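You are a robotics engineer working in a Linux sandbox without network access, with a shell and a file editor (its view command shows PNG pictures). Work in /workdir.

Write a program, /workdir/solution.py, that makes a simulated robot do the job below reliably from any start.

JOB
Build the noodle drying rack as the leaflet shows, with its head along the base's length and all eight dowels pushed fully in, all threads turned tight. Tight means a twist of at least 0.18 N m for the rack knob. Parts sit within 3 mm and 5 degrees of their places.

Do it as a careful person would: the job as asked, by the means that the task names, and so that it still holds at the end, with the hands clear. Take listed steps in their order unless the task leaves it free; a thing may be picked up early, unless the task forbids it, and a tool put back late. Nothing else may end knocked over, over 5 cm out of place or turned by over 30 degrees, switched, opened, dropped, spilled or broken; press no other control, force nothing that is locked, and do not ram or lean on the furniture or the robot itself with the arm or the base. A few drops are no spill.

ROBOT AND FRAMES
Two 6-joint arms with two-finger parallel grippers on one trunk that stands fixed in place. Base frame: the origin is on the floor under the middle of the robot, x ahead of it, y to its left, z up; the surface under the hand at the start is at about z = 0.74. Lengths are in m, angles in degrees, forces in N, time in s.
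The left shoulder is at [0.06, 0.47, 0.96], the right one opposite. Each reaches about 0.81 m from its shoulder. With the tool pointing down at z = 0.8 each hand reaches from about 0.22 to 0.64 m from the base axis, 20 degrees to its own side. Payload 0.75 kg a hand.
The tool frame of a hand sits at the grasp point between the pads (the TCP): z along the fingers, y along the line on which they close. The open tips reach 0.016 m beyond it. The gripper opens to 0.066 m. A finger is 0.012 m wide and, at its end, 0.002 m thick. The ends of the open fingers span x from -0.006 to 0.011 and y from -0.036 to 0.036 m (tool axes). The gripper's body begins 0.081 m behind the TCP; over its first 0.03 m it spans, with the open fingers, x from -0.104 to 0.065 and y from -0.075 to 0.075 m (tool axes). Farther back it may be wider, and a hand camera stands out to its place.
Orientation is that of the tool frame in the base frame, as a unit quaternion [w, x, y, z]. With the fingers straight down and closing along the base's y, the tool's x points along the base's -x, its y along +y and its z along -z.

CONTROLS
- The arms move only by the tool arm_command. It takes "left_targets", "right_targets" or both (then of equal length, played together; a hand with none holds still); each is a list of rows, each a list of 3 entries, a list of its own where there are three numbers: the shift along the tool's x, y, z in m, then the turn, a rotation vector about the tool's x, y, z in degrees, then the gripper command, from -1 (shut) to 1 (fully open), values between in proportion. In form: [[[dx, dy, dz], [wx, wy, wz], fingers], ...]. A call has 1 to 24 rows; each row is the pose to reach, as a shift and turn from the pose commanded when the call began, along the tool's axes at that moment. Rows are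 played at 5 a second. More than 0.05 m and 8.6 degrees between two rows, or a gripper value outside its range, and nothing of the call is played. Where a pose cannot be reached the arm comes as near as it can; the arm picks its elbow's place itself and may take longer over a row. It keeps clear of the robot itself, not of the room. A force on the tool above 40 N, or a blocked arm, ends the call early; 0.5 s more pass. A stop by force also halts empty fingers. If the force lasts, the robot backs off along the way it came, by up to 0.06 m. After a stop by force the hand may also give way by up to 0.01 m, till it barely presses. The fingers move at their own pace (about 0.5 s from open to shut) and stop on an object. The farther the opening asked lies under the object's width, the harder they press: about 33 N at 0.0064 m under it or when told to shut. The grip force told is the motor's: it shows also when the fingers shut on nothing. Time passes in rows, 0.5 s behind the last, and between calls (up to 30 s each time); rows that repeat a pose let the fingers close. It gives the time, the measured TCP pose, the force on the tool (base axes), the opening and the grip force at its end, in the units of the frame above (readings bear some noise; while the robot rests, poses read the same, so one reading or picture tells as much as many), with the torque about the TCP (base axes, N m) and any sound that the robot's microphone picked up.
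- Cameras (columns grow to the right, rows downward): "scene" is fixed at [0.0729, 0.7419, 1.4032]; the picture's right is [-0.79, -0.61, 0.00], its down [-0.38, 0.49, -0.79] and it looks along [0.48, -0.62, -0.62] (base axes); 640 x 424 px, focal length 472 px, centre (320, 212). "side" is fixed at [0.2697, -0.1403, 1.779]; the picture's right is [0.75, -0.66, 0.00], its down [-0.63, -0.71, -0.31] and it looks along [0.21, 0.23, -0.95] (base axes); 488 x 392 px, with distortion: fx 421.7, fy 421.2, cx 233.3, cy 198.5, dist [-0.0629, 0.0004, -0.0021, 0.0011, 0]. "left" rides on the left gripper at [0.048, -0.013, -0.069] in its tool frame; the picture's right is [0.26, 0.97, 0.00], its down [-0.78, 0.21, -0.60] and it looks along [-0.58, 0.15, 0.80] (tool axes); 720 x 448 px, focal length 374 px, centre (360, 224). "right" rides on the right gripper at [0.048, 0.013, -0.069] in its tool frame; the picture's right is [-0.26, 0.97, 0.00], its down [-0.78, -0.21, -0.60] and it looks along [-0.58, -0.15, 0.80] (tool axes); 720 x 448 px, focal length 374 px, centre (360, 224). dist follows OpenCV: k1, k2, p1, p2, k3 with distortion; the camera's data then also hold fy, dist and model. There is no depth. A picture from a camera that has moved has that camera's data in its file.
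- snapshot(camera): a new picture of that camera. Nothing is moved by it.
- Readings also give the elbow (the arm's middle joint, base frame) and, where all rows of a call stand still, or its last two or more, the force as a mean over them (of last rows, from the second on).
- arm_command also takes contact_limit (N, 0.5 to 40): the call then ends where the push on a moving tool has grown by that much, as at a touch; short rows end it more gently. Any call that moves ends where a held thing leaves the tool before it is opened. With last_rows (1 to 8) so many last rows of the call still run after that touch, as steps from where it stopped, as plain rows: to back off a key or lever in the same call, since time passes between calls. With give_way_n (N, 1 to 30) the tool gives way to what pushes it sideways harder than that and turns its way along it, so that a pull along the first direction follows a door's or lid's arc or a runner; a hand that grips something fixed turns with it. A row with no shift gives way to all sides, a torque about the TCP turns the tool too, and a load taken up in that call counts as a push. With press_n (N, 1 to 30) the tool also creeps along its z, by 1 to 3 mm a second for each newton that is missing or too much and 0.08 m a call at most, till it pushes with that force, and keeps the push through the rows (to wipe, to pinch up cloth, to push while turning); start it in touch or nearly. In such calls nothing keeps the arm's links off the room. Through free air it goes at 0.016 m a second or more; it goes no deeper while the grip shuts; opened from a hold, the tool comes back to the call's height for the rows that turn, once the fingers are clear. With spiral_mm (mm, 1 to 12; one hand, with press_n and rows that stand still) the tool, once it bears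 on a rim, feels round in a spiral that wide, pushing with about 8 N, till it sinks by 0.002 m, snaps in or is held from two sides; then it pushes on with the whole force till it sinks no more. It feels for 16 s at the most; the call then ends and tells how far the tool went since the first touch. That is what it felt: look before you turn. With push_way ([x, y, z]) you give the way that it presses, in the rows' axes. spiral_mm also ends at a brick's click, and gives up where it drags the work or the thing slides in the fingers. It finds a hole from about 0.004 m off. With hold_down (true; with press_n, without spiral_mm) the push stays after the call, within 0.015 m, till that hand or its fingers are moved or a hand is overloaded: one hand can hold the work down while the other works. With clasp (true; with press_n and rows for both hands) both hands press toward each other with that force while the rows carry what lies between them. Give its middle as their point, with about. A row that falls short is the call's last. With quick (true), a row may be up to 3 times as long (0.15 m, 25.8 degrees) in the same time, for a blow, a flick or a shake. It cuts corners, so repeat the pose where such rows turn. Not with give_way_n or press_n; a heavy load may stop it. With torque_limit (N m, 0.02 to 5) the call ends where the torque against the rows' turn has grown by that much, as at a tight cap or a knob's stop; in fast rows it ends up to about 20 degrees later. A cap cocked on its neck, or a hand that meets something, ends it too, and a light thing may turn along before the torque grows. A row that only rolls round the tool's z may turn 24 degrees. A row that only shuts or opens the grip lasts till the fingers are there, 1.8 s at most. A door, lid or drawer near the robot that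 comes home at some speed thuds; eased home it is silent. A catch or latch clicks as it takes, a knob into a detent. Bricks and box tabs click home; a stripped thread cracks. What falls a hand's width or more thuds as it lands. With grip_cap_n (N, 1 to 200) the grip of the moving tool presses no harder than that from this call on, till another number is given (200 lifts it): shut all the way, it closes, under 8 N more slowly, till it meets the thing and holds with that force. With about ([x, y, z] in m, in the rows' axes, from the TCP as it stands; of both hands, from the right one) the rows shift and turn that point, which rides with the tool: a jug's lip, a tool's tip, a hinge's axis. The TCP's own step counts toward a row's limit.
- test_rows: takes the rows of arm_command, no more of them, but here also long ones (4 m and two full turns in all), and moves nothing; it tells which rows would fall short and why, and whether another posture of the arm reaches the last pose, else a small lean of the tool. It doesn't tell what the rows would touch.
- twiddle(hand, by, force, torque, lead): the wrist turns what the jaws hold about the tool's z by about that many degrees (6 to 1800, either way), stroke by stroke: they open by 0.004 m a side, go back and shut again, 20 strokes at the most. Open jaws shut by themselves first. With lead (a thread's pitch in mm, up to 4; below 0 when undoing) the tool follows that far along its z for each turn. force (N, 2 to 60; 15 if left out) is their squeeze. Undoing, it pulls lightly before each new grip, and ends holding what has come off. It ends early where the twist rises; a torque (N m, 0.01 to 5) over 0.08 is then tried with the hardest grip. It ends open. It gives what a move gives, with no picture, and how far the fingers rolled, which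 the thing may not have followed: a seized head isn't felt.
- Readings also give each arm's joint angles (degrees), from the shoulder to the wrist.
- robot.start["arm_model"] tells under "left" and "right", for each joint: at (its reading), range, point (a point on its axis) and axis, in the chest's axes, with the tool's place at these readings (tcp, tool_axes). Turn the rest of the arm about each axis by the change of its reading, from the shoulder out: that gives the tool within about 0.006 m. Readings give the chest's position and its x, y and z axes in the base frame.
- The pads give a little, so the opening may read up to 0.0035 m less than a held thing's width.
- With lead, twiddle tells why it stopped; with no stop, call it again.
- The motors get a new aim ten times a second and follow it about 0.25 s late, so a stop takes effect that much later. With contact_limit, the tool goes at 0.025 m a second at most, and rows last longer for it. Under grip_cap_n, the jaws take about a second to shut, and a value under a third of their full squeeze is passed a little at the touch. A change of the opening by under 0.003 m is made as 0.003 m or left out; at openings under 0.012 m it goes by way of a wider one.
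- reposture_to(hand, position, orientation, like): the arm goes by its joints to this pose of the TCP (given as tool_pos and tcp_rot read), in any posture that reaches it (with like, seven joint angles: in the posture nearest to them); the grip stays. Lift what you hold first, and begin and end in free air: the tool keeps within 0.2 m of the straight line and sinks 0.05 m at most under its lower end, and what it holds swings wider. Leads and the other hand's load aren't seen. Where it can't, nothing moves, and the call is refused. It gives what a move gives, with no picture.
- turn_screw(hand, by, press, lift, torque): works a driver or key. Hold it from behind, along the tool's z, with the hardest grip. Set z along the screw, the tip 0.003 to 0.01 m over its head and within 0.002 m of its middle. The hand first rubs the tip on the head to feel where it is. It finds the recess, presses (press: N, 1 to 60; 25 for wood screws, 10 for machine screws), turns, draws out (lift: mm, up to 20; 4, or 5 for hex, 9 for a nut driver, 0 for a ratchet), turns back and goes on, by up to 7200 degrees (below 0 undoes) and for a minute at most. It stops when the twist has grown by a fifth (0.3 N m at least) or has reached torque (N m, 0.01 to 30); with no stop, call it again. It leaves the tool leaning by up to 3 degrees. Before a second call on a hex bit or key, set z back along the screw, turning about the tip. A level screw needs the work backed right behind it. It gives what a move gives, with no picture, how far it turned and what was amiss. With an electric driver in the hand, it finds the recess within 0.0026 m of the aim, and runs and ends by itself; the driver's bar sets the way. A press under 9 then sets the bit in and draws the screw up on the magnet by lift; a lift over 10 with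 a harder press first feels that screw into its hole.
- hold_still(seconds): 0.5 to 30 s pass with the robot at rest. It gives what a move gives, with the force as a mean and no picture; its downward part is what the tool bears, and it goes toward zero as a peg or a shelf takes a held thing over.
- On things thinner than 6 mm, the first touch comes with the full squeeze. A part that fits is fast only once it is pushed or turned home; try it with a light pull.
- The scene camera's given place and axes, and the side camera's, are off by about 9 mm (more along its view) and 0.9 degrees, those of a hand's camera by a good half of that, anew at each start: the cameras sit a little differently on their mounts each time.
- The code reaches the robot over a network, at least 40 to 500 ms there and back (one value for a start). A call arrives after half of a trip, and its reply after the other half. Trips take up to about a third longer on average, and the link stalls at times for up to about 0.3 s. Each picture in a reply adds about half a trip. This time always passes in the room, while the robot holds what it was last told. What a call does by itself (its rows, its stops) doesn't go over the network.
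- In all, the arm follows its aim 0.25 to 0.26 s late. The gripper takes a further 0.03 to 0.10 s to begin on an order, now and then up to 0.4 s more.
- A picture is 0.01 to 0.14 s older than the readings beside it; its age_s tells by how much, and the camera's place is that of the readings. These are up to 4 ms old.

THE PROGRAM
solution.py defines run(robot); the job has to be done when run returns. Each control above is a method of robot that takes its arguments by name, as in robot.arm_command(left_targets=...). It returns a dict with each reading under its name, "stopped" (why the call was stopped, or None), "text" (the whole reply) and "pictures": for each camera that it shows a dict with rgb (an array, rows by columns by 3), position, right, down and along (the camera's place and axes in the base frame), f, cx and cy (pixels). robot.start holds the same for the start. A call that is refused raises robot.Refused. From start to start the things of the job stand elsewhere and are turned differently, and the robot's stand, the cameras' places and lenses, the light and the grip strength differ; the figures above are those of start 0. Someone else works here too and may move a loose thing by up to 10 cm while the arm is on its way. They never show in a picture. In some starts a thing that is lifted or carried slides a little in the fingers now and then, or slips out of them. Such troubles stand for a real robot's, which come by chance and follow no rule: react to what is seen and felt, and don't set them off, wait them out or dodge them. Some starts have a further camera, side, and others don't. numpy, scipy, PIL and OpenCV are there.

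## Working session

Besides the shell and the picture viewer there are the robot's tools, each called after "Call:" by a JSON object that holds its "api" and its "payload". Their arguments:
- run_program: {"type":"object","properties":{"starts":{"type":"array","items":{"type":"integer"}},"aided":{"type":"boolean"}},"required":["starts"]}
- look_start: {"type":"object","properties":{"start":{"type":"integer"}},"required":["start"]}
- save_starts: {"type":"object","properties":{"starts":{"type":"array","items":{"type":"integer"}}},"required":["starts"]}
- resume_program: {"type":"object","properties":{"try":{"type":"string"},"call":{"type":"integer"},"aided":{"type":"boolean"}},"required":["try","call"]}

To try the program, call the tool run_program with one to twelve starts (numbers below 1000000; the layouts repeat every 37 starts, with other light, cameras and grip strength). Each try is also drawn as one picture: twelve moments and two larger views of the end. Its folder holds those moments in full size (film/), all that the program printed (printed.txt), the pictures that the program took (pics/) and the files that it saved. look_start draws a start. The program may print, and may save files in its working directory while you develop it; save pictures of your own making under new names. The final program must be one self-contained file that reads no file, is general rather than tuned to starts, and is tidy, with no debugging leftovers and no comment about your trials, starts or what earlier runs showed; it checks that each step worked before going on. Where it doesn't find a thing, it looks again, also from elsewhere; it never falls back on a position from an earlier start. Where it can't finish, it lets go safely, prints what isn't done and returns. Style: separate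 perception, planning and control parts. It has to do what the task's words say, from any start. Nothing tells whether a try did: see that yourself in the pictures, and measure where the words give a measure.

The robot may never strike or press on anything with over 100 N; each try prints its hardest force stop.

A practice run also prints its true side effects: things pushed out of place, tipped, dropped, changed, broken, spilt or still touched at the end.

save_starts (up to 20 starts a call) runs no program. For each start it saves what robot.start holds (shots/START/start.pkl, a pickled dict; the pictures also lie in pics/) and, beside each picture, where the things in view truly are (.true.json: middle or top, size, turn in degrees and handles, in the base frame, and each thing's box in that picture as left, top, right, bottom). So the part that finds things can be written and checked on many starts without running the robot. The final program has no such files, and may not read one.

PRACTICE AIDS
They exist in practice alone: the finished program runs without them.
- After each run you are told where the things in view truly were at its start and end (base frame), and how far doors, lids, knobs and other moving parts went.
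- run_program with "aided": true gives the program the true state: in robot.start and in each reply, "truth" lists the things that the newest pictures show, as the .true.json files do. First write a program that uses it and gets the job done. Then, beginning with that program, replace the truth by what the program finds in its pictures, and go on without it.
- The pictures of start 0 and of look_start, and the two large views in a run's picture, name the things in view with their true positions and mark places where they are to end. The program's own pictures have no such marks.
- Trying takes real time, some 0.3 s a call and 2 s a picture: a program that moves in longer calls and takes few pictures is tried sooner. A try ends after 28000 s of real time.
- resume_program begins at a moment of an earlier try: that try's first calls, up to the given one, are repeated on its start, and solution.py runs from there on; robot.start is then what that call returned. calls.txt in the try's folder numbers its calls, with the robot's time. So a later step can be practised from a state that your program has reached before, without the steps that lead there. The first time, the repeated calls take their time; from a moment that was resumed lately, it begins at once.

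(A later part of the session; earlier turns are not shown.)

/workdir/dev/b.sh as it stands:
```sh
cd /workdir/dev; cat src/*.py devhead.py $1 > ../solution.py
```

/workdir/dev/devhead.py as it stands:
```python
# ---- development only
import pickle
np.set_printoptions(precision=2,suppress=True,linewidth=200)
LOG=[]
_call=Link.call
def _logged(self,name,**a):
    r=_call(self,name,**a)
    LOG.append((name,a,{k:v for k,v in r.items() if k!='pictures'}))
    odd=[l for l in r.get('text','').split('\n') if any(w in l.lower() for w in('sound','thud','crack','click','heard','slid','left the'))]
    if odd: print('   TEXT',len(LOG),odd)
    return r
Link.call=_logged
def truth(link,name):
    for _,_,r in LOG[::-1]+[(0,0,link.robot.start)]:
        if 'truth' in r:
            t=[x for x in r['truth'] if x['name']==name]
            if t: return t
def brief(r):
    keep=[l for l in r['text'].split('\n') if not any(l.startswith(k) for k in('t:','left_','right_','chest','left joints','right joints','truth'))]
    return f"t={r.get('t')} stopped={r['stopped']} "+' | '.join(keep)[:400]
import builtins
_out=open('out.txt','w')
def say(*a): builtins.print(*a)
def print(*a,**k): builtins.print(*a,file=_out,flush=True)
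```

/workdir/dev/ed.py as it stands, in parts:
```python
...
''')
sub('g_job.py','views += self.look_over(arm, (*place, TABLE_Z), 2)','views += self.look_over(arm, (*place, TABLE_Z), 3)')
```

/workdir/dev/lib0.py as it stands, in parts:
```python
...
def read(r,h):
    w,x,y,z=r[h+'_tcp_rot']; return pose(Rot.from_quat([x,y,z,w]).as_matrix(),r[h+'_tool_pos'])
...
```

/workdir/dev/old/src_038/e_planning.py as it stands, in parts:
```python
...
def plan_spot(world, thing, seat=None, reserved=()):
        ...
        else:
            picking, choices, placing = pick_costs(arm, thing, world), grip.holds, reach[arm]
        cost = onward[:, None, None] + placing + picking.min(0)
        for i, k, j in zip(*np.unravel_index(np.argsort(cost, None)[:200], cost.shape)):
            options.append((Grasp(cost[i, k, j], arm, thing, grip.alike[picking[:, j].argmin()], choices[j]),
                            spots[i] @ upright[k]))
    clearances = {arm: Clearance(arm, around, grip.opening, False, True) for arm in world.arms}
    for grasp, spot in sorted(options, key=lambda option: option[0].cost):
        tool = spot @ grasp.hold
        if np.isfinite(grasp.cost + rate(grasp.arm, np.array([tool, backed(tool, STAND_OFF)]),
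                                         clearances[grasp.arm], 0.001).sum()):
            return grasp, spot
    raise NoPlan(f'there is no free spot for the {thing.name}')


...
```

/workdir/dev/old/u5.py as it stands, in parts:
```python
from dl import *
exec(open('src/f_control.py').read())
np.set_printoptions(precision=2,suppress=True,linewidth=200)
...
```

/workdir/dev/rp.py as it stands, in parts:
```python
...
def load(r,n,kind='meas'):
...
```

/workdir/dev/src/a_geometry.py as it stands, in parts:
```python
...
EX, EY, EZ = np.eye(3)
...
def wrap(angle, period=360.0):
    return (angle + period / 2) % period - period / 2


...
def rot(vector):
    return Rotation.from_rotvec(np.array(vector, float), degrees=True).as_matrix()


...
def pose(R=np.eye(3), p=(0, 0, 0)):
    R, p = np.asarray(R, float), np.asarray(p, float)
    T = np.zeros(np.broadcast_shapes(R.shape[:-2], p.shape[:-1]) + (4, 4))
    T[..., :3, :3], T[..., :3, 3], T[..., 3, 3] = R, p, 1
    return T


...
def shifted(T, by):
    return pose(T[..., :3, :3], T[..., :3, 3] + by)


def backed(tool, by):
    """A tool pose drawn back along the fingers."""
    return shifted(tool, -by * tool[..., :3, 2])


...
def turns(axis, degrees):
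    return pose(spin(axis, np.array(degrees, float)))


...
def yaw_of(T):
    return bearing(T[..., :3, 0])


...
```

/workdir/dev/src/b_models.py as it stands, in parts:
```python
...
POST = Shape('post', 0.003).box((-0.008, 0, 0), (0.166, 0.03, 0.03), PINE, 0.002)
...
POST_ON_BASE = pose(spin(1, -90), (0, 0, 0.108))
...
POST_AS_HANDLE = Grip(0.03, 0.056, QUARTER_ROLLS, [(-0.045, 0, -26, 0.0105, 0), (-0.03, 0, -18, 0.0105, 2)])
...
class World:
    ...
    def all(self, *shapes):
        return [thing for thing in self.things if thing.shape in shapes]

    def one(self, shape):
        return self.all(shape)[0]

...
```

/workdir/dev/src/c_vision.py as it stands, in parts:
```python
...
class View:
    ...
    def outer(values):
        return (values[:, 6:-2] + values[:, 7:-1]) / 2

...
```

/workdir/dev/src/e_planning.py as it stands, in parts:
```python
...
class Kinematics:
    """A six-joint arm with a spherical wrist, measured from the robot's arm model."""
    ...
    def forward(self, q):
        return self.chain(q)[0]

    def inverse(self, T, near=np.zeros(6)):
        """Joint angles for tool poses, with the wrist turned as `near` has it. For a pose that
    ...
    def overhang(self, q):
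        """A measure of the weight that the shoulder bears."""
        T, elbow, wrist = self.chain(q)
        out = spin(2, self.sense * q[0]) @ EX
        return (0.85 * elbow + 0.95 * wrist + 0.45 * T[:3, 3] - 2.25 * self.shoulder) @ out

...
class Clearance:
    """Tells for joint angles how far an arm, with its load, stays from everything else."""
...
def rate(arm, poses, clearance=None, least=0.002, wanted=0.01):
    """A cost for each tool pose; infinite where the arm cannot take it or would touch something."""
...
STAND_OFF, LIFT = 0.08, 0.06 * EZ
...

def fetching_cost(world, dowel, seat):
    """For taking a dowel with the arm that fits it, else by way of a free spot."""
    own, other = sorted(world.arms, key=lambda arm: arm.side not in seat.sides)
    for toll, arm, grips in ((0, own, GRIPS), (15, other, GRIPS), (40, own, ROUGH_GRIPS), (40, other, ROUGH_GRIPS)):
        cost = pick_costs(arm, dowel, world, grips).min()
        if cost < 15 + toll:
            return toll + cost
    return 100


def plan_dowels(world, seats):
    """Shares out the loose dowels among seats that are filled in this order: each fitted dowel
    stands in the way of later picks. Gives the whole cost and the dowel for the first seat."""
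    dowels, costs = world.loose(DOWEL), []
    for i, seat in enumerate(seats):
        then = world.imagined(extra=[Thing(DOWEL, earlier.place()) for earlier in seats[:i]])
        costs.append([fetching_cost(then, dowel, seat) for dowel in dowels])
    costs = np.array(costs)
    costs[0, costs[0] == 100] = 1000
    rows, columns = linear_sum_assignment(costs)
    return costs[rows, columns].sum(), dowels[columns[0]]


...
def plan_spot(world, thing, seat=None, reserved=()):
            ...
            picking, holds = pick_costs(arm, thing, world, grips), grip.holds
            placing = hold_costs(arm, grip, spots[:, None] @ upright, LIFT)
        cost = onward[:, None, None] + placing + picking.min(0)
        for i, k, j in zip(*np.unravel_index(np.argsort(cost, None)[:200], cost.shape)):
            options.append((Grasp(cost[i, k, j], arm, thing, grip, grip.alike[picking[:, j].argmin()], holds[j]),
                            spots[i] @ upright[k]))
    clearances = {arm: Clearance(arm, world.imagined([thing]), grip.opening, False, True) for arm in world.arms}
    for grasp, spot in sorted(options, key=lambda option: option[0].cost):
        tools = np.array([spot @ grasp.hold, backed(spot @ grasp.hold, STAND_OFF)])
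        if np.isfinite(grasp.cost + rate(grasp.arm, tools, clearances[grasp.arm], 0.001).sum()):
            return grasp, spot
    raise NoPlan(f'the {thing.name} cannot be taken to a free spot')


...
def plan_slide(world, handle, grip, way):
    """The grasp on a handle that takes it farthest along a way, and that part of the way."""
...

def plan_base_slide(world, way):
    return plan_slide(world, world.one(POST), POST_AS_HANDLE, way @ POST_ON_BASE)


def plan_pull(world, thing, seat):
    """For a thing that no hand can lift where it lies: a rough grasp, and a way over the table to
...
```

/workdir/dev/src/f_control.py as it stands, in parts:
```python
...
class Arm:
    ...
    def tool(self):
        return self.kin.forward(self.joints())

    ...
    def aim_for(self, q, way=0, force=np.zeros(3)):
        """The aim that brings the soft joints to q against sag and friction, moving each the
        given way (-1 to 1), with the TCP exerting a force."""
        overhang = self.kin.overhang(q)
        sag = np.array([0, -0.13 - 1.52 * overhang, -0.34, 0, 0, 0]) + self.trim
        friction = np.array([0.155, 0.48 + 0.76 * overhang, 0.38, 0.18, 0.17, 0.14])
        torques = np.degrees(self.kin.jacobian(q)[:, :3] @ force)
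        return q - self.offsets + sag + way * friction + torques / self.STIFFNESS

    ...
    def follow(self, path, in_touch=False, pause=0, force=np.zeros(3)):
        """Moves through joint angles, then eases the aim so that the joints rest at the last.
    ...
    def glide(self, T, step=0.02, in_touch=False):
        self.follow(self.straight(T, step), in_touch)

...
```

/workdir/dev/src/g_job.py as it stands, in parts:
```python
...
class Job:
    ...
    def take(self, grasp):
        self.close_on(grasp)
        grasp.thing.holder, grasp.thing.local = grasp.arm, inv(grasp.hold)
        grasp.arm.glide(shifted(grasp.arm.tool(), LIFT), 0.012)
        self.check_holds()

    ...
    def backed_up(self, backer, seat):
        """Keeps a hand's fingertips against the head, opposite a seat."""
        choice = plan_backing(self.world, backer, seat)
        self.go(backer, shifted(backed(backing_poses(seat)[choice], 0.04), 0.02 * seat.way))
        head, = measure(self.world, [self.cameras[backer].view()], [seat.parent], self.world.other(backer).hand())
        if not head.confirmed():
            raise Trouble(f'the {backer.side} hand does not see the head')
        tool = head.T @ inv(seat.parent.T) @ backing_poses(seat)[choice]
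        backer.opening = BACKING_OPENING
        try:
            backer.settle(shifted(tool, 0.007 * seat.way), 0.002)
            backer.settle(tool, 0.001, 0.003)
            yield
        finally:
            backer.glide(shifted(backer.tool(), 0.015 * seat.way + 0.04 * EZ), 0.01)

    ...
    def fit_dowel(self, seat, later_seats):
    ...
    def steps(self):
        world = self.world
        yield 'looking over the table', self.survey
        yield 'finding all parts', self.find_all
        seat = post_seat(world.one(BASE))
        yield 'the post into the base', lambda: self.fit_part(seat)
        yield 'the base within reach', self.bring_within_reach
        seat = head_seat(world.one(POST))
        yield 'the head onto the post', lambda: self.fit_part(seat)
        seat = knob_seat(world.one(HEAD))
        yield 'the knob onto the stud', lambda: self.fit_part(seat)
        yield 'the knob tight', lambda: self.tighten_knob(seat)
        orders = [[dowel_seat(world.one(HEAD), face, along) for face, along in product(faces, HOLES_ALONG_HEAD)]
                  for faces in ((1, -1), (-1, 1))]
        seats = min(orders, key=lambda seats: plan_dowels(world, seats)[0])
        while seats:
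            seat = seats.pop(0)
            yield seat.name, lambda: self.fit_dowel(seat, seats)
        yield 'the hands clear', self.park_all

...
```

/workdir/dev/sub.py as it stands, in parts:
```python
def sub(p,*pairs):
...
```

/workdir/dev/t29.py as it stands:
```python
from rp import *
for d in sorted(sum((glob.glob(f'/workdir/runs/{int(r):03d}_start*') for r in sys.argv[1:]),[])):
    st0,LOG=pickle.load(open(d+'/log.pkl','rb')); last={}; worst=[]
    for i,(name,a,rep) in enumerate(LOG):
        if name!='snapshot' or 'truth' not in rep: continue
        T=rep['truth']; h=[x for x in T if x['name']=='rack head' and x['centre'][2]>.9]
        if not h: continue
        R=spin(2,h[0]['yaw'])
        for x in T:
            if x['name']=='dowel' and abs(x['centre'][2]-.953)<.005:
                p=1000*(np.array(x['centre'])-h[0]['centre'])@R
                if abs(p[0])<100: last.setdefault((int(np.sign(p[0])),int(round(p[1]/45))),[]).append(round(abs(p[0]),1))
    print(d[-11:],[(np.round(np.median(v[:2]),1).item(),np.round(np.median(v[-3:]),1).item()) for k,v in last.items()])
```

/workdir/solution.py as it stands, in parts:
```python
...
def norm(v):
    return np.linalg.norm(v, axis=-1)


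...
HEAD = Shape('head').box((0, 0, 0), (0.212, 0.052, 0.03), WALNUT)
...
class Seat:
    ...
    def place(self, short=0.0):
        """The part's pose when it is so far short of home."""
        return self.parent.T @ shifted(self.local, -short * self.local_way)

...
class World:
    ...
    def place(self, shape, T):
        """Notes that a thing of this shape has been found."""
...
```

```bash
cd /workdir/runs; cat 03[5-9]_start*/out.txt 04[0-35]_start*/out.txt | grep -v '^ ' | grep -v '^==' | sed 's/^[^:]*: //' | cut -c1-90 | sort | uniq -c | sort -rn; grep -l "does not get to its place" 03[5-9]_start*/out.txt 04[0-35]_start*/out.txt; ls -d 03[5-9]_start* 04[0-35]_start* | wc -l; sed -n '/^== 3/,/^== 4/p' 045_start15/out.txt | cut -c1-200
```

```text
     48 The rack is built.
     41 dropped on purpose
     29 the dowel did not go into its hole
     18 the dowel cannot be taken to a free spot
     18 not to be seen: dowel
     14 there is no place for the base where the arms can finish the rack
      8 the knob does not get tight
      8 the dowel missed its hole
      8 a move was stopped: stopped in row 3 (right hand): the held thing left the tool; the comma
      7 the head cannot be taken to a free spot
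      7 the dowel seems to have been moved
      6 the base is not where it was
      5 the left hand does not get to its place
      5 the left hand cannot hold the head against the push
      4 the head is not where it was
      4 Traceback (most recent call last):
      4 
      3 the post seems to have been moved
      3 the dowel is not where it was
      3 end
      2 the post is not where it was
      2 the left arm cannot reach a pose that it needs
      2 the knob tight and all that follows it.
      2 the base within reach and all that follows it.
      2 dowel 4 into the right side and all that follows it.
      2 dowel 4 into the left side and all that follows it.
      2 dowel 3 into the left side and all that follows it.
      2 dowel 1 into the right side and all that follows it.
      2 a move was stopped: stopped in row 4 (left hand): the force on the tool passed its limit a
      2 a move was stopped: stopped in row 3 (left hand): the held thing left the tool; the comman
      1 the knob seems to have been moved
      1 the head seems to have been moved
      1 the head onto the post and all that follows it.
      1 the dowel is not fully in
      1 stopped in row 3 (left hand): the force on the tool passed its limit at 40 N (the readings
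      1 a move was stopped: stopped in row 9 (left hand): the force on the tool passed its limit a
      1 a move was stopped: stopped in row 7 (right hand): the held thing left the tool; the comma
      1 a move was stopped: stopped in row 6 (right hand): the held thing left the tool; the comma
      1 a move was stopped: stopped in row 5 (right hand): the held thing left the tool; the comma
      1 a move was stopped: stopped in row 5 (left hand): the force on the tool passed its limit a
      1 a move was stopped: stopped in row 11 (right hand): the force on the tool passed its limit
      1 a move was stopped: stopped in row 1 (right hand): the held thing left the tool; the comma
      1 a move was stopped: stopped in row 1 (left hand): the held thing left the tool; the comman
      1 RuntimeError
041_start19/out.txt
043_start37/out.txt
045_start15/out.txt
65
== 3 the base within reach call 93 t=238.4 real 252
   [95] jump [ 18.  17. 105.  -4. -10.  -2.] [ 14.  10. 105.  -3.   2.  -2.] off [ 0.2  2.4 -0.   2.8 -0.3 -2.7] 1.1
   [98] measure head 93/94x19/20 d=[ 0.4 -0.2  0.9] 0.2deg
   [100] measure head 99/99x20/20 d=[-0.2  0.4 -0.1] 0.1deg
   [103] measure head 86/86x8/8 d=[0.1 0.4 0.1] 0.1deg
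   [93-105] take head right cost 0.7 gap 0.0516
   [93-111] set_aside head [ 0.43 -0.36  0.76]
   [113] jump [ 28.  27. 100.   4.   8.  36.] [32. 28. 96.  5. -7. 23.] off [-0.2  0.3  1.  -2.2  0.5  2.4] 1.2
   [115] measure post 58/64x6/7 d=[0.6 0.6 0.2] 0.2deg base 15/18x9/10 d=[-0.3  0.1 -0.3] 0.1deg relerr [-0.8 -0.3 -0.6]
   drag end [0.05 1.6  2.12] [('rack base', [0.433, -0.094, 0.757], 82.0, 0), ('rack post', [0.433, -0.094, 0.866], -7.0, 0)]
   [131] jump [  6.  13. 103. -57.  -8.  24.] [  4.   7. 103. -50.   6.  22.] off [ 0.1  2.2  0.   0.9 -0.3 -1.4] 1.2
   [138] measure base 273/310x96/128 d=[-1.   0.8  1.5] 0.3deg post 79/79x12/12 d=[-1.7  0.8  2.2] 1.3deg relerr [-0.   0.   0.6]
   [111-138] slide base right [ 0.43 -0.1 ] turn 58 want 9 -> [ 0.43 -0.09] -7
   [142] jump [ 15.  14.  93. -44.   4.  26.] [ 19.  20.  89. -51. -10.  29.] off [-0.1  0.2  0.9  1.7  0.7 -1.8] 1.1
   [144] measure post 64/66x5/7 d=[-2.1  1.6  0.5] 0.9deg base 39/39x23/23 d=[-2.3 -0.2 -0.7] 0.4deg relerr [-0.2 -1.8 -1.2]
   drag end [ 0.25 -0.06  0.81] [('rack base', [0.437, -0.104, 0.757], 91.0, 0), ('rack post', [0.437, -0.104, 0.865], 2.0, 0)]
   [165] jump [ 29.  25.  95. -40. -11.  24.] [ 23.  15.  97. -30.   4.  17.] off [ 0.1  2.6 -0.1  0.3 -0.3 -0.5] 1.2
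   [171] measure base 286/293x159/164 d=[-0.8 -0.4  0.2] 0.3deg post 67/67x21/21 d=[-0.1 -0.5  0.2] 0.5deg relerr [ 1.6  0.4 -0.1]
   [138-171] slide base left [ 0.43 -0.1 ] turn 16 want 9 -> [ 0.43 -0.1 ] 1
   [173] jump [ 55.  30.  70. -26.   3.  60.] [ 51.  29.  72. -27. -10.  48.] off [ 0.3  0.9  0.1  1.7  0.7 -1.3] 1.1
   [175] measure post 95/106x5/7 d=[-1.1  3.   0.1] 0.7deg base 34/34x19/19 d=[-0.7  0.3 -0.9] 0.3deg relerr [ 0.4 -2.7 -1. ]
   drag end [ 0.05 -0.68  0.4 ] [('rack base', [0.437, -0.105, 0.757], 93.0, 0), ('rack post', [0.437, -0.105, 0.865], 4.0, 0)]
   [191] jump [ 29.  25.  95. -38. -10.  22.] [ 23.  15.  96. -32.   4.  18.] off [ 0.1  2.5  0.   0.8 -0.4 -1.2] 1.1
   [196] measure base 315/325x152/155 d=[-1.2  1.   0. ] 0.4deg post 194/199x25/25 d=[-1.1  0.7  0.8] 1.3deg relerr [ 0.9 -0.2  0.8]
   [171-196] slide base left [ 0.43 -0.1 ] turn 8 want 9 -> [ 0.43 -0.1 ] 4
   [198] jump [ 61.  28.  97. -46.   4.  32.] [ 55.  31.  95. -52. -11.  35.] off [ 0.3  0.3  0.8  1.3  0.8 -1.1] 1.2
   [200] measure post 97/107x5/7 d=[0.  1.6 0.3] 2.0deg base 32/35x19/20 d=[-3.5 -1.1 -1. ] 0.4deg relerr [-3.5 -2.7 -1.3]
   drag end [-0.54  0.07  0.13] [('rack base', [0.437, -0.106, 0.757], 94.0, 0), ('rack post', [0.437, -0.106, 0.865], 5.0, 0)]
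   [217] jump [ 29.  25.  96. -40. -11.  24.] [ 23.  15.  97. -31.   5.  17.] off [ 0.2  2.4  0.  -2.5 -0.3  2.3] 1.2
   [222] measure base 285/291x118/120 d=[-1.   1.4  1.6] 0.4deg post 129/134x19/19 d=[-1.4  1.6  2.5] 1.4deg relerr [-0.4 -0.   1. ]
   [196-222] slide base left [ 0.43 -0.1 ] turn 5 want 9 -> [ 0.43 -0.1 ] 5
== 4 the head onto the post call 222 t=533.0 real 478
```

```bash
cd /workdir/runs; grep -B3 "does not get to its place" 041_start19/out.txt 043_start37/out.txt | cut -c1-200; grep -h "slide base" 045_start*/out.txt | cut -c1-120
```

```text
041_start19/out.txt-   [466] measure head 82/100x29/45 d=[-0.2  0.5  0.8] 0.2deg dowel 82/83x13/13 d=[-0.2 -1.1  0.3] 0.7deg relerr [-2.1  3.5  0.3]
041_start19/out.txt-   [462-466] present [43.34  4.6 ]
041_start19/out.txt-   [468] measure head 100/110x53/53 d=[-1.2 -0.7 -0.9] 0.1deg
041_start19/out.txt:dowel 4 into the left side: the left hand does not get to its place
--
043_start37/out.txt-   [612] measure head 52/60x33/39 d=[-0.5  0.3 -0.5] 0.0deg
043_start37/out.txt-   [607-612] check_dowel False 9.1
043_start37/out.txt-   [616] measure head 105/119x61/61 d=[ 1.  -0.3  0.7] 0.3deg
043_start37/out.txt:dowel 4 into the left side: the left hand does not get to its place
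   [121-144] slide base left [ 0.42 -0.02] turn 45 want -27 -> [ 0.41 -0.01] -35
   [144-171] slide base right [ 0.39 -0.08] turn 35 want 0 -> [ 0.39 -0.08] -5
   [96-126] slide base right [ 0.38 -0.08] turn 74 want 0 -> [ 0.39 -0.06] -12
   [108-134] slide base left [0.4  0.13] turn -83 want 6 -> [0.4  0.11] 20
   [150-175] slide base left [ 0.37 -0.04] turn -20 want 0 -> [ 0.37 -0.02] 6
   [111-138] slide base right [ 0.43 -0.1 ] turn 58 want 9 -> [ 0.43 -0.09] -7
   [138-171] slide base left [ 0.43 -0.1 ] turn 16 want 9 -> [ 0.43 -0.1 ] 1
   [171-196] slide base left [ 0.43 -0.1 ] turn 8 want 9 -> [ 0.43 -0.1 ] 4
   [196-222] slide base left [ 0.43 -0.1 ] turn 5 want 9 -> [ 0.43 -0.1 ] 5
   [120-144] slide base left [ 0.4  -0.08] turn 35 want -37 -> [ 0.38 -0.08] -46
   [144-175] slide base right [ 0.39 -0.08] turn 46 want 0 -> [ 0.39 -0.09] -10
   [175-202] slide base right [ 0.39 -0.08] turn 10 want -0 -> [ 0.39 -0.09] -9
   [202-227] slide base right [ 0.39 -0.08] turn 9 want 0 -> [ 0.39 -0.09] -7
   [227-254] slide base right [ 0.39 -0.08] turn 7 want 0 -> [ 0.39 -0.09] -5
   [106-139] slide base right [ 0.35 -0.06] turn 48 want -9 -> [ 0.35 -0.05] -11
   [91-124] slide base right [ 0.35 -0.04] turn 23 want -9 -> [ 0.35 -0.04] -10
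   [129-154] slide base right [ 0.4  -0.14] turn -70 want -153 -> [ 0.41 -0.16] -143
   [154-178] slide base right [ 0.4  -0.14] turn -10 want 27 -> [ 0.4  -0.14] 29
   [91-128] slide base right [ 0.38 -0.11] turn -66 want -153 -> [ 0.39 -0.1 ] -149
   [143-171] slide base left [ 0.41 -0.11] turn -4 want 18 -> [ 0.4 -0.1] 20
   [93-126] slide base right [ 0.35 -0.04] turn 22 want -9 -> [ 0.35 -0.04] -10
   [90-120] slide base right [ 0.35 -0.07] turn 30 want -9 -> [ 0.35 -0.07] -11
```

```bash
cd /workdir/dev; export OMP_NUM_THREADS=1; cat > t60.py <<'E'
# all free-air follow() calls: needed compensation per joint
from rp import *
out={}
for d in sorted(glob.glob('/workdir/runs/04[35]_start*')):
    if not glob.glob(d+'/log.pkl'): continue
    st0,LOG=pickle.load(open(d+'/log.pkl','rb'))
    for side in('left','right'):
        kin=Kinematics(st0,side); aim=None; q0=None; R=[]
        for i,(name,a,rep) in enumerate(LOG):
            if side+'_joint angles' not in rep: continue
            told=np.array(rep[side+'_joint angles'])[Kinematics.USED]; w,x,y,z=rep[side+'_tcp_rot']
            q=kin.inverse(pose(Rotation.from_quat([x,y,z,w]).as_matrix(),rep[side+'_tool_pos']),told)
            if name=='reposture_to' and a['hand']==side: aim=np.delete(a['like'],2)
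            if name=='arm_command' and side+'_targets' in a and aim is not None:
                T=kin.forward(aim); A=[]
                for s,w,g in a[side+'_targets']: aim=kin.inverse(T@pose(rot(w),s),aim); A.append(aim)
                A=np.array(A)
                if len(A)>=5 and len(a)==1 and np.abs(A[-2]-A[-3]).max()<1e-3 and np.abs(A[-1]-A[-2]).max()>.01 and not rep['stopped']:
                    oh=kin.overhang(q); fr=np.array([0.155,0.48+0.76*oh,0.38,0.18,0.17,0.14]); way=np.round((A[-2]-A[-1])/.7/fr)
                    R.append(np.r_[i,oh,len(A),A[-2]-q,way,q,q-q0,rep[side+'_finger_gap']])
            q0=q
        out[d[-11:],side]=np.array(R)
pickle.dump(out,open('x60.pkl','wb')); print(len(out),sum(map(len,out.values())))
E
python t60.py
```

```text
48 7913
```

```bash
cd /workdir/dev; export OMP_NUM_THREADS=1; cat > t61.py <<'E'
import pickle,numpy as np
np.set_printoptions(precision=2,suppress=True,linewidth=200)
D=pickle.load(open('x60.pkl','rb')); X=np.vstack(list(D.values()))
oh,nr,c,way,q,dq=X[:,1],X[:,2],X[:,3:9],X[:,9:15],X[:,15:21],X[:,21:27]
for j in(1,2):
  print('joint',j)
  for lo,hi in((19,28),(28,36),(36,45),(45,60),(60,90),(90,150)):
    s=''
    for a,b in((0,1.5),(1.5,5),(5,100)):
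        k=(q[:,2]>lo)&(q[:,2]<=hi)&(np.abs(dq[:,j])>=a)&(np.abs(dq[:,j])<b)&(np.abs(c[:,j])<5)
        u,d=c[k&(way[:,j]>0),j],c[k&(way[:,j]<0),j]
        if len(u)>2 and len(d)>2: s+=f' | n {len(u):4d} {len(d):4d} sag {(np.median(u)+np.median(d))/2:5.2f} fr {(np.median(u)-np.median(d))/2:5.2f} sd {u.std():.2f} {d.std():.2f}'
    k=(q[:,2]>lo)&(q[:,2]<=hi); o=np.median(oh[k])
    print(lo,hi,f'model {-.13-1.52*o:.2f} {.48+.76*o:.2f}' if j==1 else '',s)
E
python t61.py
```

```text
joint 1
19 28 model -1.81 1.32  | n    7    5 sag -1.46 fr  1.13 sd 0.38 0.40 | n    5    7 sag -1.17 fr  0.88 sd 0.43 0.57
28 36 model -1.74 1.28  | n   57   26 sag -1.69 fr  1.19 sd 0.38 0.48 | n   24   14 sag -1.68 fr  0.98 sd 0.29 0.64
36 45 model -1.67 1.25  | n   56   40 sag -1.69 fr  1.24 sd 0.30 0.23 | n   36   10 sag -1.54 fr  1.18 sd 0.22 0.43 | n   76   13 sag -1.54 fr  1.18 sd 0.30 0.46
45 60 model -1.59 1.21  | n  259  240 sag -1.60 fr  1.26 sd 0.21 0.25 | n  107   49 sag -1.54 fr  1.17 sd 0.20 0.29 | n  256   83 sag -1.56 fr  1.20 sd 0.25 0.35
60 90 model -1.46 1.15  | n  607  469 sag -1.46 fr  1.20 sd 0.18 0.28 | n  422  146 sag -1.37 fr  1.09 sd 0.20 0.27 | n  601  391 sag -1.41 fr  1.15 sd 0.21 0.29
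90 150 model -1.14 0.98  | n  545  379 sag -1.18 fr  1.05 sd 0.16 0.36 | n  422  194 sag -1.12 fr  0.92 sd 0.21 0.42 | n  715 1261 sag -0.91 fr  0.77 sd 0.21 0.54
joint 2
19 28   | n    9    5 sag -0.49 fr  0.10 sd 0.54 0.41 | n    5    6 sag -0.19 fr -0.60 sd 1.00 0.75
28 36   | n   21   47 sag -0.29 fr  0.53 sd 0.53 0.61 | n   12   34 sag -0.63 fr -0.15 sd 0.57 0.74 | n    3   40 sag -0.31 fr  0.19 sd 0.42 0.64
36 45   | n   33   48 sag -0.37 fr  0.31 sd 0.53 0.47 | n   20   28 sag -0.40 fr  0.14 sd 0.40 0.61 | n    3   98 sag -0.72 fr -0.07 sd 0.39 0.49
45 60   | n  215  268 sag -0.37 fr  0.39 sd 0.35 0.33 | n   86  118 sag -0.33 fr  0.32 sd 0.34 0.39 | n   59  304 sag -0.44 fr  0.25 sd 0.34 0.39
60 90   | n  504  744 sag -0.40 fr  0.36 sd 0.26 0.26 | n  184  412 sag -0.42 fr  0.35 sd 0.30 0.27 | n  281  563 sag -0.41 fr  0.34 sd 0.31 0.36
90 150   | n  562  869 sag -0.34 fr  0.39 sd 0.18 0.20 | n  232  490 sag -0.36 fr  0.39 sd 0.22 0.21 | n 1013  384 sag -0.35 fr  0.40 sd 0.23 0.24
```

```bash
cd /workdir/dev; cat src/c_vision.py; cat t31.py
```

```text
# ================================================================================ perception

TABLE, WOOD = 4, 5
OUTLINE, CREASE, SHADOWED = range(3)


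def soft(x):
    """A smooth step from 0 to 1."""
    return 0.5 + 0.5 * np.tanh(x / 2)


def materials(rgb):
    """How much each colour looks like PINE, WALNUT, RED, DARK, TABLE and any WOOD."""
    L = np.log(rgb + 8)
    warm, yellow, bright = L[..., 0] - L[..., 1], L[..., 1] - L[..., 2], rgb.max(-1)
    table = soft((0.15 * yellow - 0.053 - warm) / 0.015) * soft((yellow - 0.1) / 0.02) * soft((bright - 36) / 4)
    red = soft((warm - yellow - 0.25) / 0.04)
    washed_out = np.maximum(bright - 210, 0) / 330
    wood = soft((warm + washed_out - 0.165) / 0.015) * soft((yellow - 0.2) / 0.02) * (1 - red)
    pine = soft((yellow - warm - 0.08) / 0.03)
    dark = soft((55 - bright) / 5) * soft((0.15 - warm) / 0.02) * (1 - table)
    return np.stack([wood * pine, wood * (1 - pine), red, dark, table, wood], -1)


class Camera:
    """A hand's camera. Its colour cast is evened out by the green of the table."""

    def __init__(self, arm):
        self.arm, self.casts = arm, []

    def view(self):
        picture = self.arm.picture()
        sample = np.log(cv2.blur(picture['rgb'].astype(np.float32), (5, 5))[::4, ::4].reshape(-1, 3) + 8)
        green = sample[(sample[:, 0] < sample[:, 1] - 0.03) & (sample[:, 2] < sample[:, 1] - 0.11)
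                       & (sample[:, 1] > 4.2)]
        if len(green) > 0.08 * len(sample):
            self.casts.append(np.median(green - green[:, 1:2], 0) - (-0.125, 0, -0.22))
        return View(self.arm, picture, np.median(self.casts or [np.zeros(3)], 0))


class View:
    """A picture, with the camera's pose as the arm's calibration gives it."""

    def __init__(self, arm, picture, cast):
        self.rgb = np.maximum((picture['rgb'] + 8.0) * np.exp(-cast) - 8, 0).astype(np.float32)
        self.f, self.centre = picture['f'], np.array([picture['cx'], picture['cy']]) - 0.5
        self.size = np.array(self.rgb.shape[1::-1])
        self.arm, self.motors, self.hand = arm, arm.motors(), hand_shape(arm.gap())
        self.looks = materials(cv2.GaussianBlur(self.rgb, (0, 0), 0.8)).astype(np.float32)
        self.relocate()

    def relocate(self):
        self.T = self.arm.kin.forward(self.motors + self.arm.offsets) @ self.arm.mount

    def own_hand(self):
        return [(self.hand, self.T @ inv(self.arm.mount))]

    def project(self, points):
        local = (points - self.T[:3, 3]) @ self.T[:3, :3]
        return self.centre + self.f * local[..., :2] / np.maximum(local[..., 2:], 1e-3)

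    def rays(self, uv):
        return np.c_[(uv - self.centre) / self.f, np.ones(len(uv))] @ self.T[:3, :3].T

    def within(self, uv, border=3):
        return ((uv > border) & (uv < self.size - 1 - border)).all(-1)

    def sample(self, uv, image=None):
        uv = uv.astype(np.float32)
        return cv2.remap(self.rgb if image is None else image, uv[..., 0], uv[..., 1], cv2.INTER_LINEAR,
                         borderMode=cv2.BORDER_REPLICATE)

    def material_map(self, material, blur):
        return cv2.GaussianBlur(np.ascontiguousarray(self.looks[..., material]), (0, 0), blur)

    def unhidden(self, scene):
        """A mask of the pixels in which neither the hand nor the scene's things show."""
        columns, rows = self.size // 8
        uv = np.column_stack(grid(np.arange(rows), np.arange(columns))[::-1]) * 8 + 3.5
        free = np.isinf(cast([*scene, *self.own_hand()], self.T[:3, 3], self.rays(uv))[0])
        return cv2.resize(free.reshape(rows, columns).astype(np.float32), tuple(self.size)) ** 3

    def shows(self, points, scene=()):
        """Which points lie in the picture with nothing in front of them."""
        eye = self.T[:3, 3]
        return (self.within(self.project(points)) & ((points - eye) @ self.T[:3, 2] > 0.02)
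                & (cast([*scene, *self.own_hand()], eye, unit(points - eye))[0] > norm(points - eye) - 0.004))


def cast(scene, origin, rays):
    """How far each ray runs till it meets one of the (shape, pose) pairs, and the material met."""
    nearest, met = np.full(len(rays), np.inf), np.full(len(rays), -1)
    for shape, T in scene:
        t, material = shape.cast((origin - T[:3, 3]) @ T[:3, :3], rays @ T[:3, :3])
        nearer = t < nearest
        nearest[nearer], met[nearer] = t[nearer], material[nearer]
    return nearest, met


def visible_edges(view, shape, T, scene, border=3):
    """The edge points that the view should show: their places, their outward normals in the
    picture, what kind of edge each makes there, their material and the material beyond."""
    E, eye = shape.edges, view.T[:3, 3]
    E = np.vstack([E, E[E[:, 13] == TUBE] * np.r_[np.ones(12), -1, 1, 1]])
    points, (along, n1, n2) = apply(T, E[:, :3]), (E[:, i:i + 3] @ T[:3, :3].T for i in (3, 6, 9))
    rounding, kind, material = E[:, 12], E[:, 13], E[:, 14].astype(int)
    back = unit(eye - points)
    facing1, facing2 = dot(n1, back), dot(n2, back)
    outward = unit(np.cross(along, back))
    outward *= np.select([kind == TUBE, kind == MOUTH], [np.sign(rounding), np.sign(dot(outward, n2))],
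                         np.sign(dot(outward, n1 + n2) + 1e-9))[:, None]
    crease = (kind == CORNER) & (facing1 > 0.12) & (facing2 > 0.12)
    points = points + np.abs(rounding)[:, None] * np.where(crease[:, None], unit(n1 + n2), outward)
    shown = crease | (kind == TUBE) | np.where(kind == MOUTH, facing1 > 0.25, facing1 * facing2 < 0)
    uv, depth = view.project(points), (points - eye) @ view.T[:3, 2]
    shown &= view.within(uv, border) & (depth > 0.02) & (np.abs(dot(along, back)) < 0.985)
    points, uv, depth = points[shown], uv[shown], depth[shown]
    normals = unit(view.project(points + 1e-4 * along[shown]) - uv)[:, ::-1] * (-1, 1)
    normals *= np.sign(dot(normals, view.project(points + 1e-4 * outward[shown]) - uv))[:, None]
    scene = scene + view.own_hand()
    inner = cast(scene, eye, view.rays(uv - 2 * normals))
    outer = cast(scene, eye, view.rays(uv + 2.5 * normals))
    material, kind = material[shown], kind[shown]
    free = (inner[0] > depth - 0.012) & (outer[0] > depth - 0.012) & (inner[1] == material)
    same = outer[1] == material
    mode = np.select([same & (kind == MOUTH), same | crease[shown]], [SHADOWED, CREASE], OUTLINE)
    return points[free], normals[free], mode[free], material[free], outer[1][free]


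def find_edges(view, uv, normals, mode, material, beyond, reach):
    """How far along its normal the best matching edge lies from each point, and how sure that is."""
    rows, tangents = np.arange(len(uv)), normals[:, None, ::-1] * (-1, 1)

    def profiles(steps):
        return sum(view.sample(uv[:, None] + steps[..., None] * normals[:, None] + side * tangents)
                   for side in (-1.5, 0, 1.5)) / 3

    def inner(values):
        return (values[:, 1:-7] + values[:, 2:-6]) / 2

    def outer(values):
        return (values[:, 6:-2] + values[:, 7:-1]) / 2

    step = max(1.0, reach / 12)
    steps = np.arange(-np.ceil(reach / step) - 4, np.ceil(reach / step) + 5) * step
    colours = profiles(steps[None])
    looks, L = materials(colours), np.log(colours + 8)
    own = looks[rows, :, np.where((material == RED) | np.isin(beyond, (PINE, WALNUT)) & (mode == OUTLINE),
                                  material, WOOD)]
    change = L[:, 5:-3] - L[:, 3:-5]
    strength = np.sqrt(change.mean(-1) ** 2 + 6 * (change[..., 0] - change[..., 1]) ** 2
                       + 2 * (change[..., 1] - change[..., 2]) ** 2)
    darker = inner(L.mean(-1)) - outer(L.mean(-1))
    unhidden = 1 - outer(looks[..., DARK]) * (beyond != DARK)[:, None]
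    paler = ((material == PINE) & (beyond == WALNUT)) * 1 - ((material == WALNUT) & (beyond == PINE))
    two_woods = inner(looks[..., WOOD]) * outer(looks[..., WOOD]) * paler[:, None] * darker / 0.6
    glare = 0.45 * inner(1 - looks[..., RED:].sum(-1)) * (reach <= 4)
    score = strength / (strength + 0.12) * np.choose(mode[:, None], [
        np.clip(np.max([inner(own) - outer(own), two_woods, glare], 0), 0, 1) * unhidden,
        inner(own) * outer(own) * np.clip(np.abs(darker) / 0.15, 0, 1) * (reach <= 4),
        inner(own) * np.clip(darker / 0.25, 0, 1) * (change.mean(-1) < 0)])
    best = (score * np.exp(-0.5 * (steps[4:-4] / reach) ** 2)).argmax(1)
    fine = steps[4:-4][best, None] + np.arange(-8, 9) * step / 2
    colours = profiles(fine)
    slope = dot(colours[:, 2:] - colours[:, :-2], unit(colours[:, 12:15].mean(1) - colours[:, 2:5].mean(1))[:, None])
    peak = slope[:, 4:-4].argmax(1) + 4
    weights = np.clip(slope - slope[rows, peak, None] / 2, 1e-6, None) * (np.abs(np.arange(15) - peak[:, None]) <= 3)
    return dot(weights, fine[:, 1:-1]) / weights.sum(1), score[rows, best]


def doubt(metres, degrees, axes=np.eye(3), pivot=np.zeros(3)):
    """A covariance for nudges of a pose, from standard deviations along and about some axes.
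    The turns are about a pivot, given from the pose's origin."""
    R = np.kron(np.eye(2), axes)
    R[:3, 3:] = np.radians(np.cross(pivot, axes.T)).T
    return R @ np.diag(np.r_[np.broadcast_to(metres, 3), np.broadcast_to(degrees, 3)] ** 2) @ R.T


class Body:
    """A thing's pose while it is being fitted: what was expected and what the pictures say."""

    def __init__(self, shape, expected, covariance, first_guess=None):
        self.shape, self.expected, self.information = shape, expected, inv(covariance)
        self.T, self.covariance = expected if first_guess is None else first_guess, covariance
        self.matched = self.shown = 0
        self.crosswise = []

    def confirmed(self, least=12, share=0.55):
        return self.matched >= max(least, share * self.shown)

    def ends_found(self, share=0.65):
        """Enough of the edges across its length are where they should be."""
        return sum(self.crosswise) >= share * len(self.crosswise) - 1

    def unmoved(self):
        return self.confirmed(0) and self.ends_found(0.35) and norm(difference(self.T, self.expected)[:3]) < 0.007


def fit(views, bodies, scenery=(), reaches=(20, 12, 8, 6, 4, 3, 3)):
    """Moves the bodies till their edges lie on those in the pictures. The first view is the
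    reference; the others may give a little, as two arms never quite agree."""
    givers = [Body(None, view.T, doubt(0.002, 0.3) * (1 if i else 1e-6)) for i, view in enumerate(views)]
    unknowns = givers + list(bodies)
    for reach in reaches:
        scene = [(body.shape, body.T) for body in bodies] + list(scenery)
        matches = []
        for (i, view), (j, body) in product(enumerate(views), enumerate(bodies, len(views))):
            points, normals, mode, *kinds = visible_edges(view, body.shape, body.T, scene)
            if len(points):
                uv = view.project(points)
                offset, sureness = find_edges(view, uv, normals, mode, *kinds, reach)
                weight = np.clip((sureness - 0.15) / 0.4, 0, 1) * np.where(mode == CREASE, 0.3, 1)
                matches.append((i, j, apply(inv(body.T), points), uv + normals * offset[:, None], normals,
                                weight, mode != CREASE))
        for scale in np.maximum(reach / np.arange(3, 7), 0.7):
            H, g = np.zeros((len(unknowns), 6, len(unknowns), 6)), np.zeros((len(unknowns), 6))
            for i, unknown in enumerate(unknowns):
                H[i, :, i] = unknown.information
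                g[i] = unknown.information @ difference(unknown.expected, unknown.T)
                unknown.matched, unknown.shown, unknown.crosswise = 0, 0, []
            for i, j, local, found, normals, weight, telling in matches:
                view, body = views[i], unknowns[j]
                points = apply(body.T, local)
                seen = apply(inv(view.T), points)
                miss = dot(found - view.project(points), normals)
                push = (np.c_[normals, -dot(normals, seen[:, :2]) / seen[:, 2]] * view.f / seen[:, 2:]) @ view.T[:3, :3].T
                J = {k: sign * np.c_[push, np.radians(np.cross(points - T[:3, 3], push))]
                     for k, sign, T in ((i, -1, view.T), (j, 1, body.T))}
                tolerance = np.maximum(1.5, body.shape.tolerance * view.f / seen[:, 2])
                spread = np.maximum(scale, tolerance / 2)
                robust = weight / (1 + (miss / spread) ** 2) ** 2 / (2 * spread) ** 2
                for a in J:
                    g[a] += J[a].T @ (robust * miss)
                    for b in J:
                        H[a, :, b] += (J[a].T * robust) @ J[b]
                matched = telling & (weight > 0.2) & (np.abs(miss) < tolerance)
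                body.matched, body.shown = body.matched + matched.sum(), body.shown + telling.sum()
                body.crosswise += list(matched[telling & (np.abs(unit(push) @ body.T[:3, 0]) > 0.1)])
            covariance = inv(H.reshape(g.size, g.size))
            for i, (unknown, x) in enumerate(zip(unknowns, (covariance @ g.ravel()).reshape(-1, 6))):
                unknown.T, unknown.covariance = nudged(unknown.T, x), covariance[6 * i:6 * i + 6, 6 * i:6 * i + 6]
            for view, giver in zip(views, givers):
                view.T = giver.T
    for view, giver in zip(views, givers):
        view.T = giver.expected
    return bodies


def agreement(bodies):
    return sum(2 * body.matched - body.shown for body in bodies)


def search(views, shape, expected, covariance, scenery=()):
    """A rough pose, within the given doubt, at which the shape's outline suits the pictures."""
    random = np.random.default_rng(0)
    mean, spread, information = np.zeros(6), covariance, inv(covariance)
    for blur in (10, 7, 5, 3.5, 2.5, 2):
        T = nudged(expected, mean)
        tries = random.multivariate_normal(mean, spread, 1200, method='eigh')
        poses = nudged(expected, tries)
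        score = -0.15 * dot(tries @ information, tries)
        for view in views:
            points, normals, mode, material, beyond = visible_edges(view, shape, T, [(shape, T), *scenery], -60)
            for look, chosen in ((material[:1], (material == RED) | np.isin(beyond, (PINE, WALNUT))),
                                 ([WOOD], (material != RED) & ~np.isin(beyond, (PINE, WALNUT)))):
                k = np.flatnonzero(chosen & (mode == OUTLINE))[::1 + len(points) // 100]
                if len(k):
                    uv = view.project(apply(poses, apply(inv(T), points[k])))
                    image = view.material_map(look[0], blur / 2)
                    beside = view.sample(uv + blur * normals[k], image + 0.7 * view.material_map(DARK, blur / 2))
                    step = view.sample(uv - blur * normals[k], image) - beside
                    score += (np.maximum(step, 0) * view.within(uv)).sum(1)
        elite = tries[np.argsort(-score)[:25]]
        mean, spread = elite[:8].mean(0), 1.5 * np.cov(elite.T) + 0.002 * covariance
    return nudged(expected, mean)


from rp import *
ims=[];L=[]
for a in sys.argv[1:]:
    r,n=a.rsplit(':',1)
    W,V,th,H=load(r,n); B=measure(W,V,th,H)
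    for v in V:
        ims.append(gam(draw(v,B,W.scenery(th)+H,scale=1),.8)); L.append(f'{a} {v.arm.side}')
    print(a,[(b.shape.name,b.matched,b.shown,sum(b.crosswise),len(b.crosswise)) for b in B])
mont(ims,'/workdir/v/m.jpg',2,1,L)
```

```bash
cd /workdir/dev; cp -r src old/src_045; cat sub.py; cat > ed1.py <<'E'
from sub import sub
sub('e_planning.py',
'''def fetching_cost(world''','''def plan_lift(world, arm):
    """Where a hand goes with what it has just taken: straight up or, from under something, back
    the way it came."""
    raised = shifted(arm.tool(), np.outer((0.5, 1), LIFT))
    free = np.isfinite(rate(arm, raised, Clearance(arm, world, loaded=False), 0.008)).all()
    return raised[-1] if free else backed(arm.tool(), STAND_OFF)


def fetching_cost(world''',
'''        tools = np.array([spot @ grasp.hold, backed(spot @ grasp.hold, STAND_OFF)])
''','''        tool = spot @ grasp.hold
        tools = np.array([tool, backed(tool, STAND_OFF), shifted(tool, LIFT / 2), shifted(tool, LIFT)])
''',
'''def plan_base_slide(world, way):
    return plan_slide(world, world.one(POST), POST_AS_HANDLE, way @ POST_ON_BASE)
''','''def plan_base_slide(world, way):
    """The base trails behind the post by which it is turned, so the post is turned a little further."""
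    lead = turns(2, np.clip(wrap(yaw_of(way) - yaw_of(way[0])), -4, 4))
    return plan_slide(world, world.one(POST), POST_AS_HANDLE, way @ lead @ POST_ON_BASE)
''')
sub('f_control.py',
'''        friction = np.array([0.155, 0.48 + 0.76 * overhang, 0.38, 0.18, 0.17, 0.14])
''','''        friction = np.array([0.155, 0.48 + 0.76 * overhang, 0.38, 0.18, 0.17, 0.14])
        friction[1:3] *= [np.interp(q[2], (22, 42), (least, 1)) for least in (0.72, 0.2)]
''')
sub('g_job.py',
'''        grasp.arm.glide(shifted(grasp.arm.tool(), LIFT), 0.012)
''','''        grasp.arm.glide(plan_lift(self.world, grasp.arm), 0.012)
''',
'''backer.glide(shifted(backer.tool(), 0.015 * seat.way + 0.04 * EZ), 0.01)''',
'''backer.glide(shifted(backed(backer.tool(), 0.045), 0.005 * seat.way), 0.01)''',
'''        while seats:
            seat = seats.pop(0)
            yield seat.name, lambda: self.fit_dowel(seat, seats)
''','''        for i, seat in enumerate(seats):
            yield seat.name, lambda: self.fit_dowel(seat, seats[i + 1:])
        for seat in seats[-2::-1]:
            yield f'a last look at {seat.name}', lambda: self.fit_dowel(seat, [])
''')
E
python ed1.py; grep -n "plan_dowels\|first>7" e3.py off.py
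```

```text
def sub(p,*pairs):
    p='/workdir/dev/src/'+p; s=open(p).read()
    for a,b in zip(pairs[::2],pairs[1::2]):
        if isinstance(a,tuple):
            i=s.index(a[0]); j=s.index(a[1],i) if a[1] else len(s); s=s[:i]+b+s[j:]
        else:
            assert s.count(a)==1,(a,s.count(a)); s=s.replace(a,b)
    open(p,'w').write(s)
e3.py:120:    if first>7:
e3.py:121:        global plan_dowels
e3.py:122:        _pd=plan_dowels; h=W.one(HEAD); side='left' if (inv(h.T)@[t for t in W.fitted if t.shape is DOWEL][0].T)[1,3]>0 else 'right'
e3.py:123:        plan_dowels=lambda w,seats:(side not in seats[0].sides,None) if len(seats)==8 else _pd(w,seats)
```

```bash
cd /workdir/dev; python - <<'E'
s=open('e3.py').read()
s=s.replace('''        global plan_dowels
''','''        global plan_dowels,dowel_seat
        _ds=dowel_seat
        def dowel_seat(head,*a):
            x=_ds(head,*a)
            if head is W.one(HEAD): x.part=next((t for t in W.fitted if norm(t.T[:3,3]-x.place()[:3,3])<.02),None)
            return x
''')
open('e3.py','w').write(s)
E
echo "dict(resume='/workdir/runs/045_start48/state_13.pkl')" > cfg.txt; sh b.sh e3.py; python -c "import ast;ast.parse(open('../solution.py').read())"
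```

```text
(no output)
```

Call:
{"api": "resume_program", "payload": {"try": "045_start48", "call": 618, "aided": true}}

```text
start 48: the program ran to its end; ended at 1699 s after 103 calls; force stops 0; side effects: none; picture: runs/046_start48/film.png
truly, at the start (base frame, m): rack base middle [0.561, 0.003, 0.757], turned -174.0 degrees; rack post middle [0.349, 0.211, 0.755], turned 76.0 degrees; rack head middle [0.386, -0.194, 0.755], turned 156.0 degrees; dowel middle [0.452, 0.252, 0.764], turned -103.0 degrees; dowel middle [0.489, 0.244, 0.764], turned -103.0 degrees; dowel middle [0.526, 0.235, 0.764], turned -103.0 degrees; dowel middle [0.563, 0.227, 0.764], turned -103.0 degrees; dowel middle [0.494, -0.313, 0.764], turned -95.0 degrees; dowel middle [0.534, -0.317, 0.764], turned -95.0 degrees; dowel middle [0.572, -0.32, 0.764], turned -95.0 degrees; dowel middle [0.609, -0.324, 0.764], turned -95.0 degrees; rack knob middle [0.317, -0.044, 0.753], turned -123.0 degrees; dowel rest middle [0.506, 0.24, 0.751], turned -103.0 degrees; dowel rest middle [0.552, -0.318, 0.751], turned -95.0 degrees
truly, at the end (base frame, m): rack base middle [0.396, -0.144, 0.757], turned 119.0 degrees; rack post middle [0.396, -0.144, 0.865], turned -151.0 degrees; rack head middle [0.396, -0.144, 0.955], turned 118.0 degrees; dowel middle [0.433, -0.03, 0.953], turned -60.0 degrees; dowel middle [0.389, -0.053, 0.953], turned -63.0 degrees; dowel middle [0.28, -0.113, 0.953], turned -62.0 degrees; dowel middle [0.325, -0.088, 0.953], turned -62.0 degrees; dowel middle [0.405, -0.234, 0.953], turned -61.0 degrees; dowel middle [0.514, -0.175, 0.953], turned -61.0 degrees; dowel middle [0.36, -0.259, 0.953], turned -60.0 degrees; dowel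 middle [0.468, -0.2, 0.953], turned -62.0 degrees; rack knob middle [0.396, -0.144, 0.983], turned -114.0 degrees
calls 721 real 197 The rack is built. |
```

```bash
cd /workdir/dev; cut -c1-200 /workdir/runs/046_start48/out.txt; python t29.py 46; echo "dict(resume='/workdir/runs/045_start15/state_14.pkl')" > cfg.txt
```

```text
== 13 dowel 3 into the right side call 618 t=1474.2 real 0
   [620] measure dowel 17/19x0/0 d=[ 1.  -0.3 -0.5] 0.0deg
   [623] measure dowel 19/20x1/1 d=[-0.1  0.6 -0.6] 0.2deg
   [626] measure dowel 18/19x0/0 d=[ 0.5 -0.3 -1.8] 0.2deg
   [618-628] take dowel right cost 0.5 gap 0.0103
   [633] measure head 146/157x85/95 d=[-0.4 -0.3  0.7] 0.2deg dowel 88/89x11/11 d=[ 0.1 -2.1 -2. ] 0.4deg relerr [-0.1 -0.3 -0.2]
   [628-633] present [46.78  1.11]
   [635] measure head 83/96x24/37 d=[1.1 0.7 0.4] 0.2deg
   [642-643] advance want 18 got [18.7   0.46]
   [650] press 18.4 | 3:0.1 6:11.6 6:20.1 6:21.1 9:20.9 12:20.9 12:21.4 | drift [2.2 1.  0.6]
   [656] measure head 88/100x48/58 d=[ 0.4  0.4 -0.2] 0.3deg
   [653-656] check_dowel True 0.0
== 14 dowel 4 into the right side call 656 t=1557.1 real 75
   [658] measure dowel 65/65x11/11 d=[-0.6 -2.3  1.3] 0.4deg dowel rest 69/80x31/42 d=[-0.9 -1.   0.4] 0.5deg relerr [ 0.5  3.2 -2.3]
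   [661] measure dowel 69/69x10/10 d=[ 0.  -0.  -0.5] 0.1deg
   [665] measure dowel 54/54x7/7 d=[ 0.1 -1.3 -0.8] 0.1deg
   [656-667] take dowel right cost 0.0 gap 0.0108
   [672] measure head 91/103x54/66 d=[ 0.1 -0.3  0.2] 0.3deg dowel 90/93x9/10 d=[-1.1  1.1 -0.7] 0.4deg relerr [ 1.4 -2.9  0.6]
   [667-672] present [41.66  1.7 ]
   [674] measure head 76/80x34/38 d=[0.2 0.8 0.5] 0.2deg
   [688-689] advance want 18 got [17.91  0.96]
   [697] press 17.7 | 3:5.8 3:13.9 3:16.7 3:17.0 6:16.9 9:16.7 12:17.2 12:17.3 | drift [2.8 3.6 1.3]
   [703] measure head 84/91x43/50 d=[ 0.4  0.5 -0.5] 0.3deg
   [700-703] check_dowel True 0.4
== 15 a last look at dowel 3 into the right side call 703 t=1656.7 real 167
   [705] measure head 62/86x29/50 d=[ 0.1  0.  -0. ] 0.3deg
   [703-705] check_dowel True 0.0
== 16 a last look at dowel 2 into the right side call 705 t=1659.8 real 170
   [707] measure head 140/187x61/102 d=[-0.3 -0.1 -0. ] 0.1deg
   [705-707] check_dowel True 0.0
== 17 a last look at dowel 1 into the right side call 707 t=1663.4 real 173
   [709] measure head 118/151x48/80 d=[0.1 0.3 0.1] 0.2deg
   [707-709] check_dowel True 0.3
== 18 a last look at dowel 4 into the left side call 709 t=1666.5 real 176
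   [713] measure head 63/64x38/39 d=[-0.  -0.3  0.7] 0.7deg
   [709-713] check_dowel True 0.2
== 19 a last look at dowel 3 into the left side call 713 t=1679.5 real 184
   [715] measure head 60/64x35/39 d=[ 0.4 -0.7  0.3] 0.2deg
   [713-715] check_dowel True 0.4
== 20 a last look at dowel 2 into the left side call 715 t=1683.1 real 187
   [717] measure head 133/139x71/77 d=[-0.5  0.   0.1] 0.2deg
   [715-717] check_dowel True 0.2
== 21 a last look at dowel 1 into the left side call 717 t=1686.7 real 190
   [719] measure head 118/139x70/86 d=[ 0.2 -0.1  0.2] 0.1deg
   [717-719] check_dowel True 0.4
== 22 the hands clear call 719 t=1689.7 real 193
The rack is built.
046_start48 [(83.3, 83.3), (83.2, 83.6), (82.7, 81.8), (82.8, 82.8), (83.6, 83.7), (83.3, 84.6), (83.7, 83.2), (82.8, 82.8)]
```

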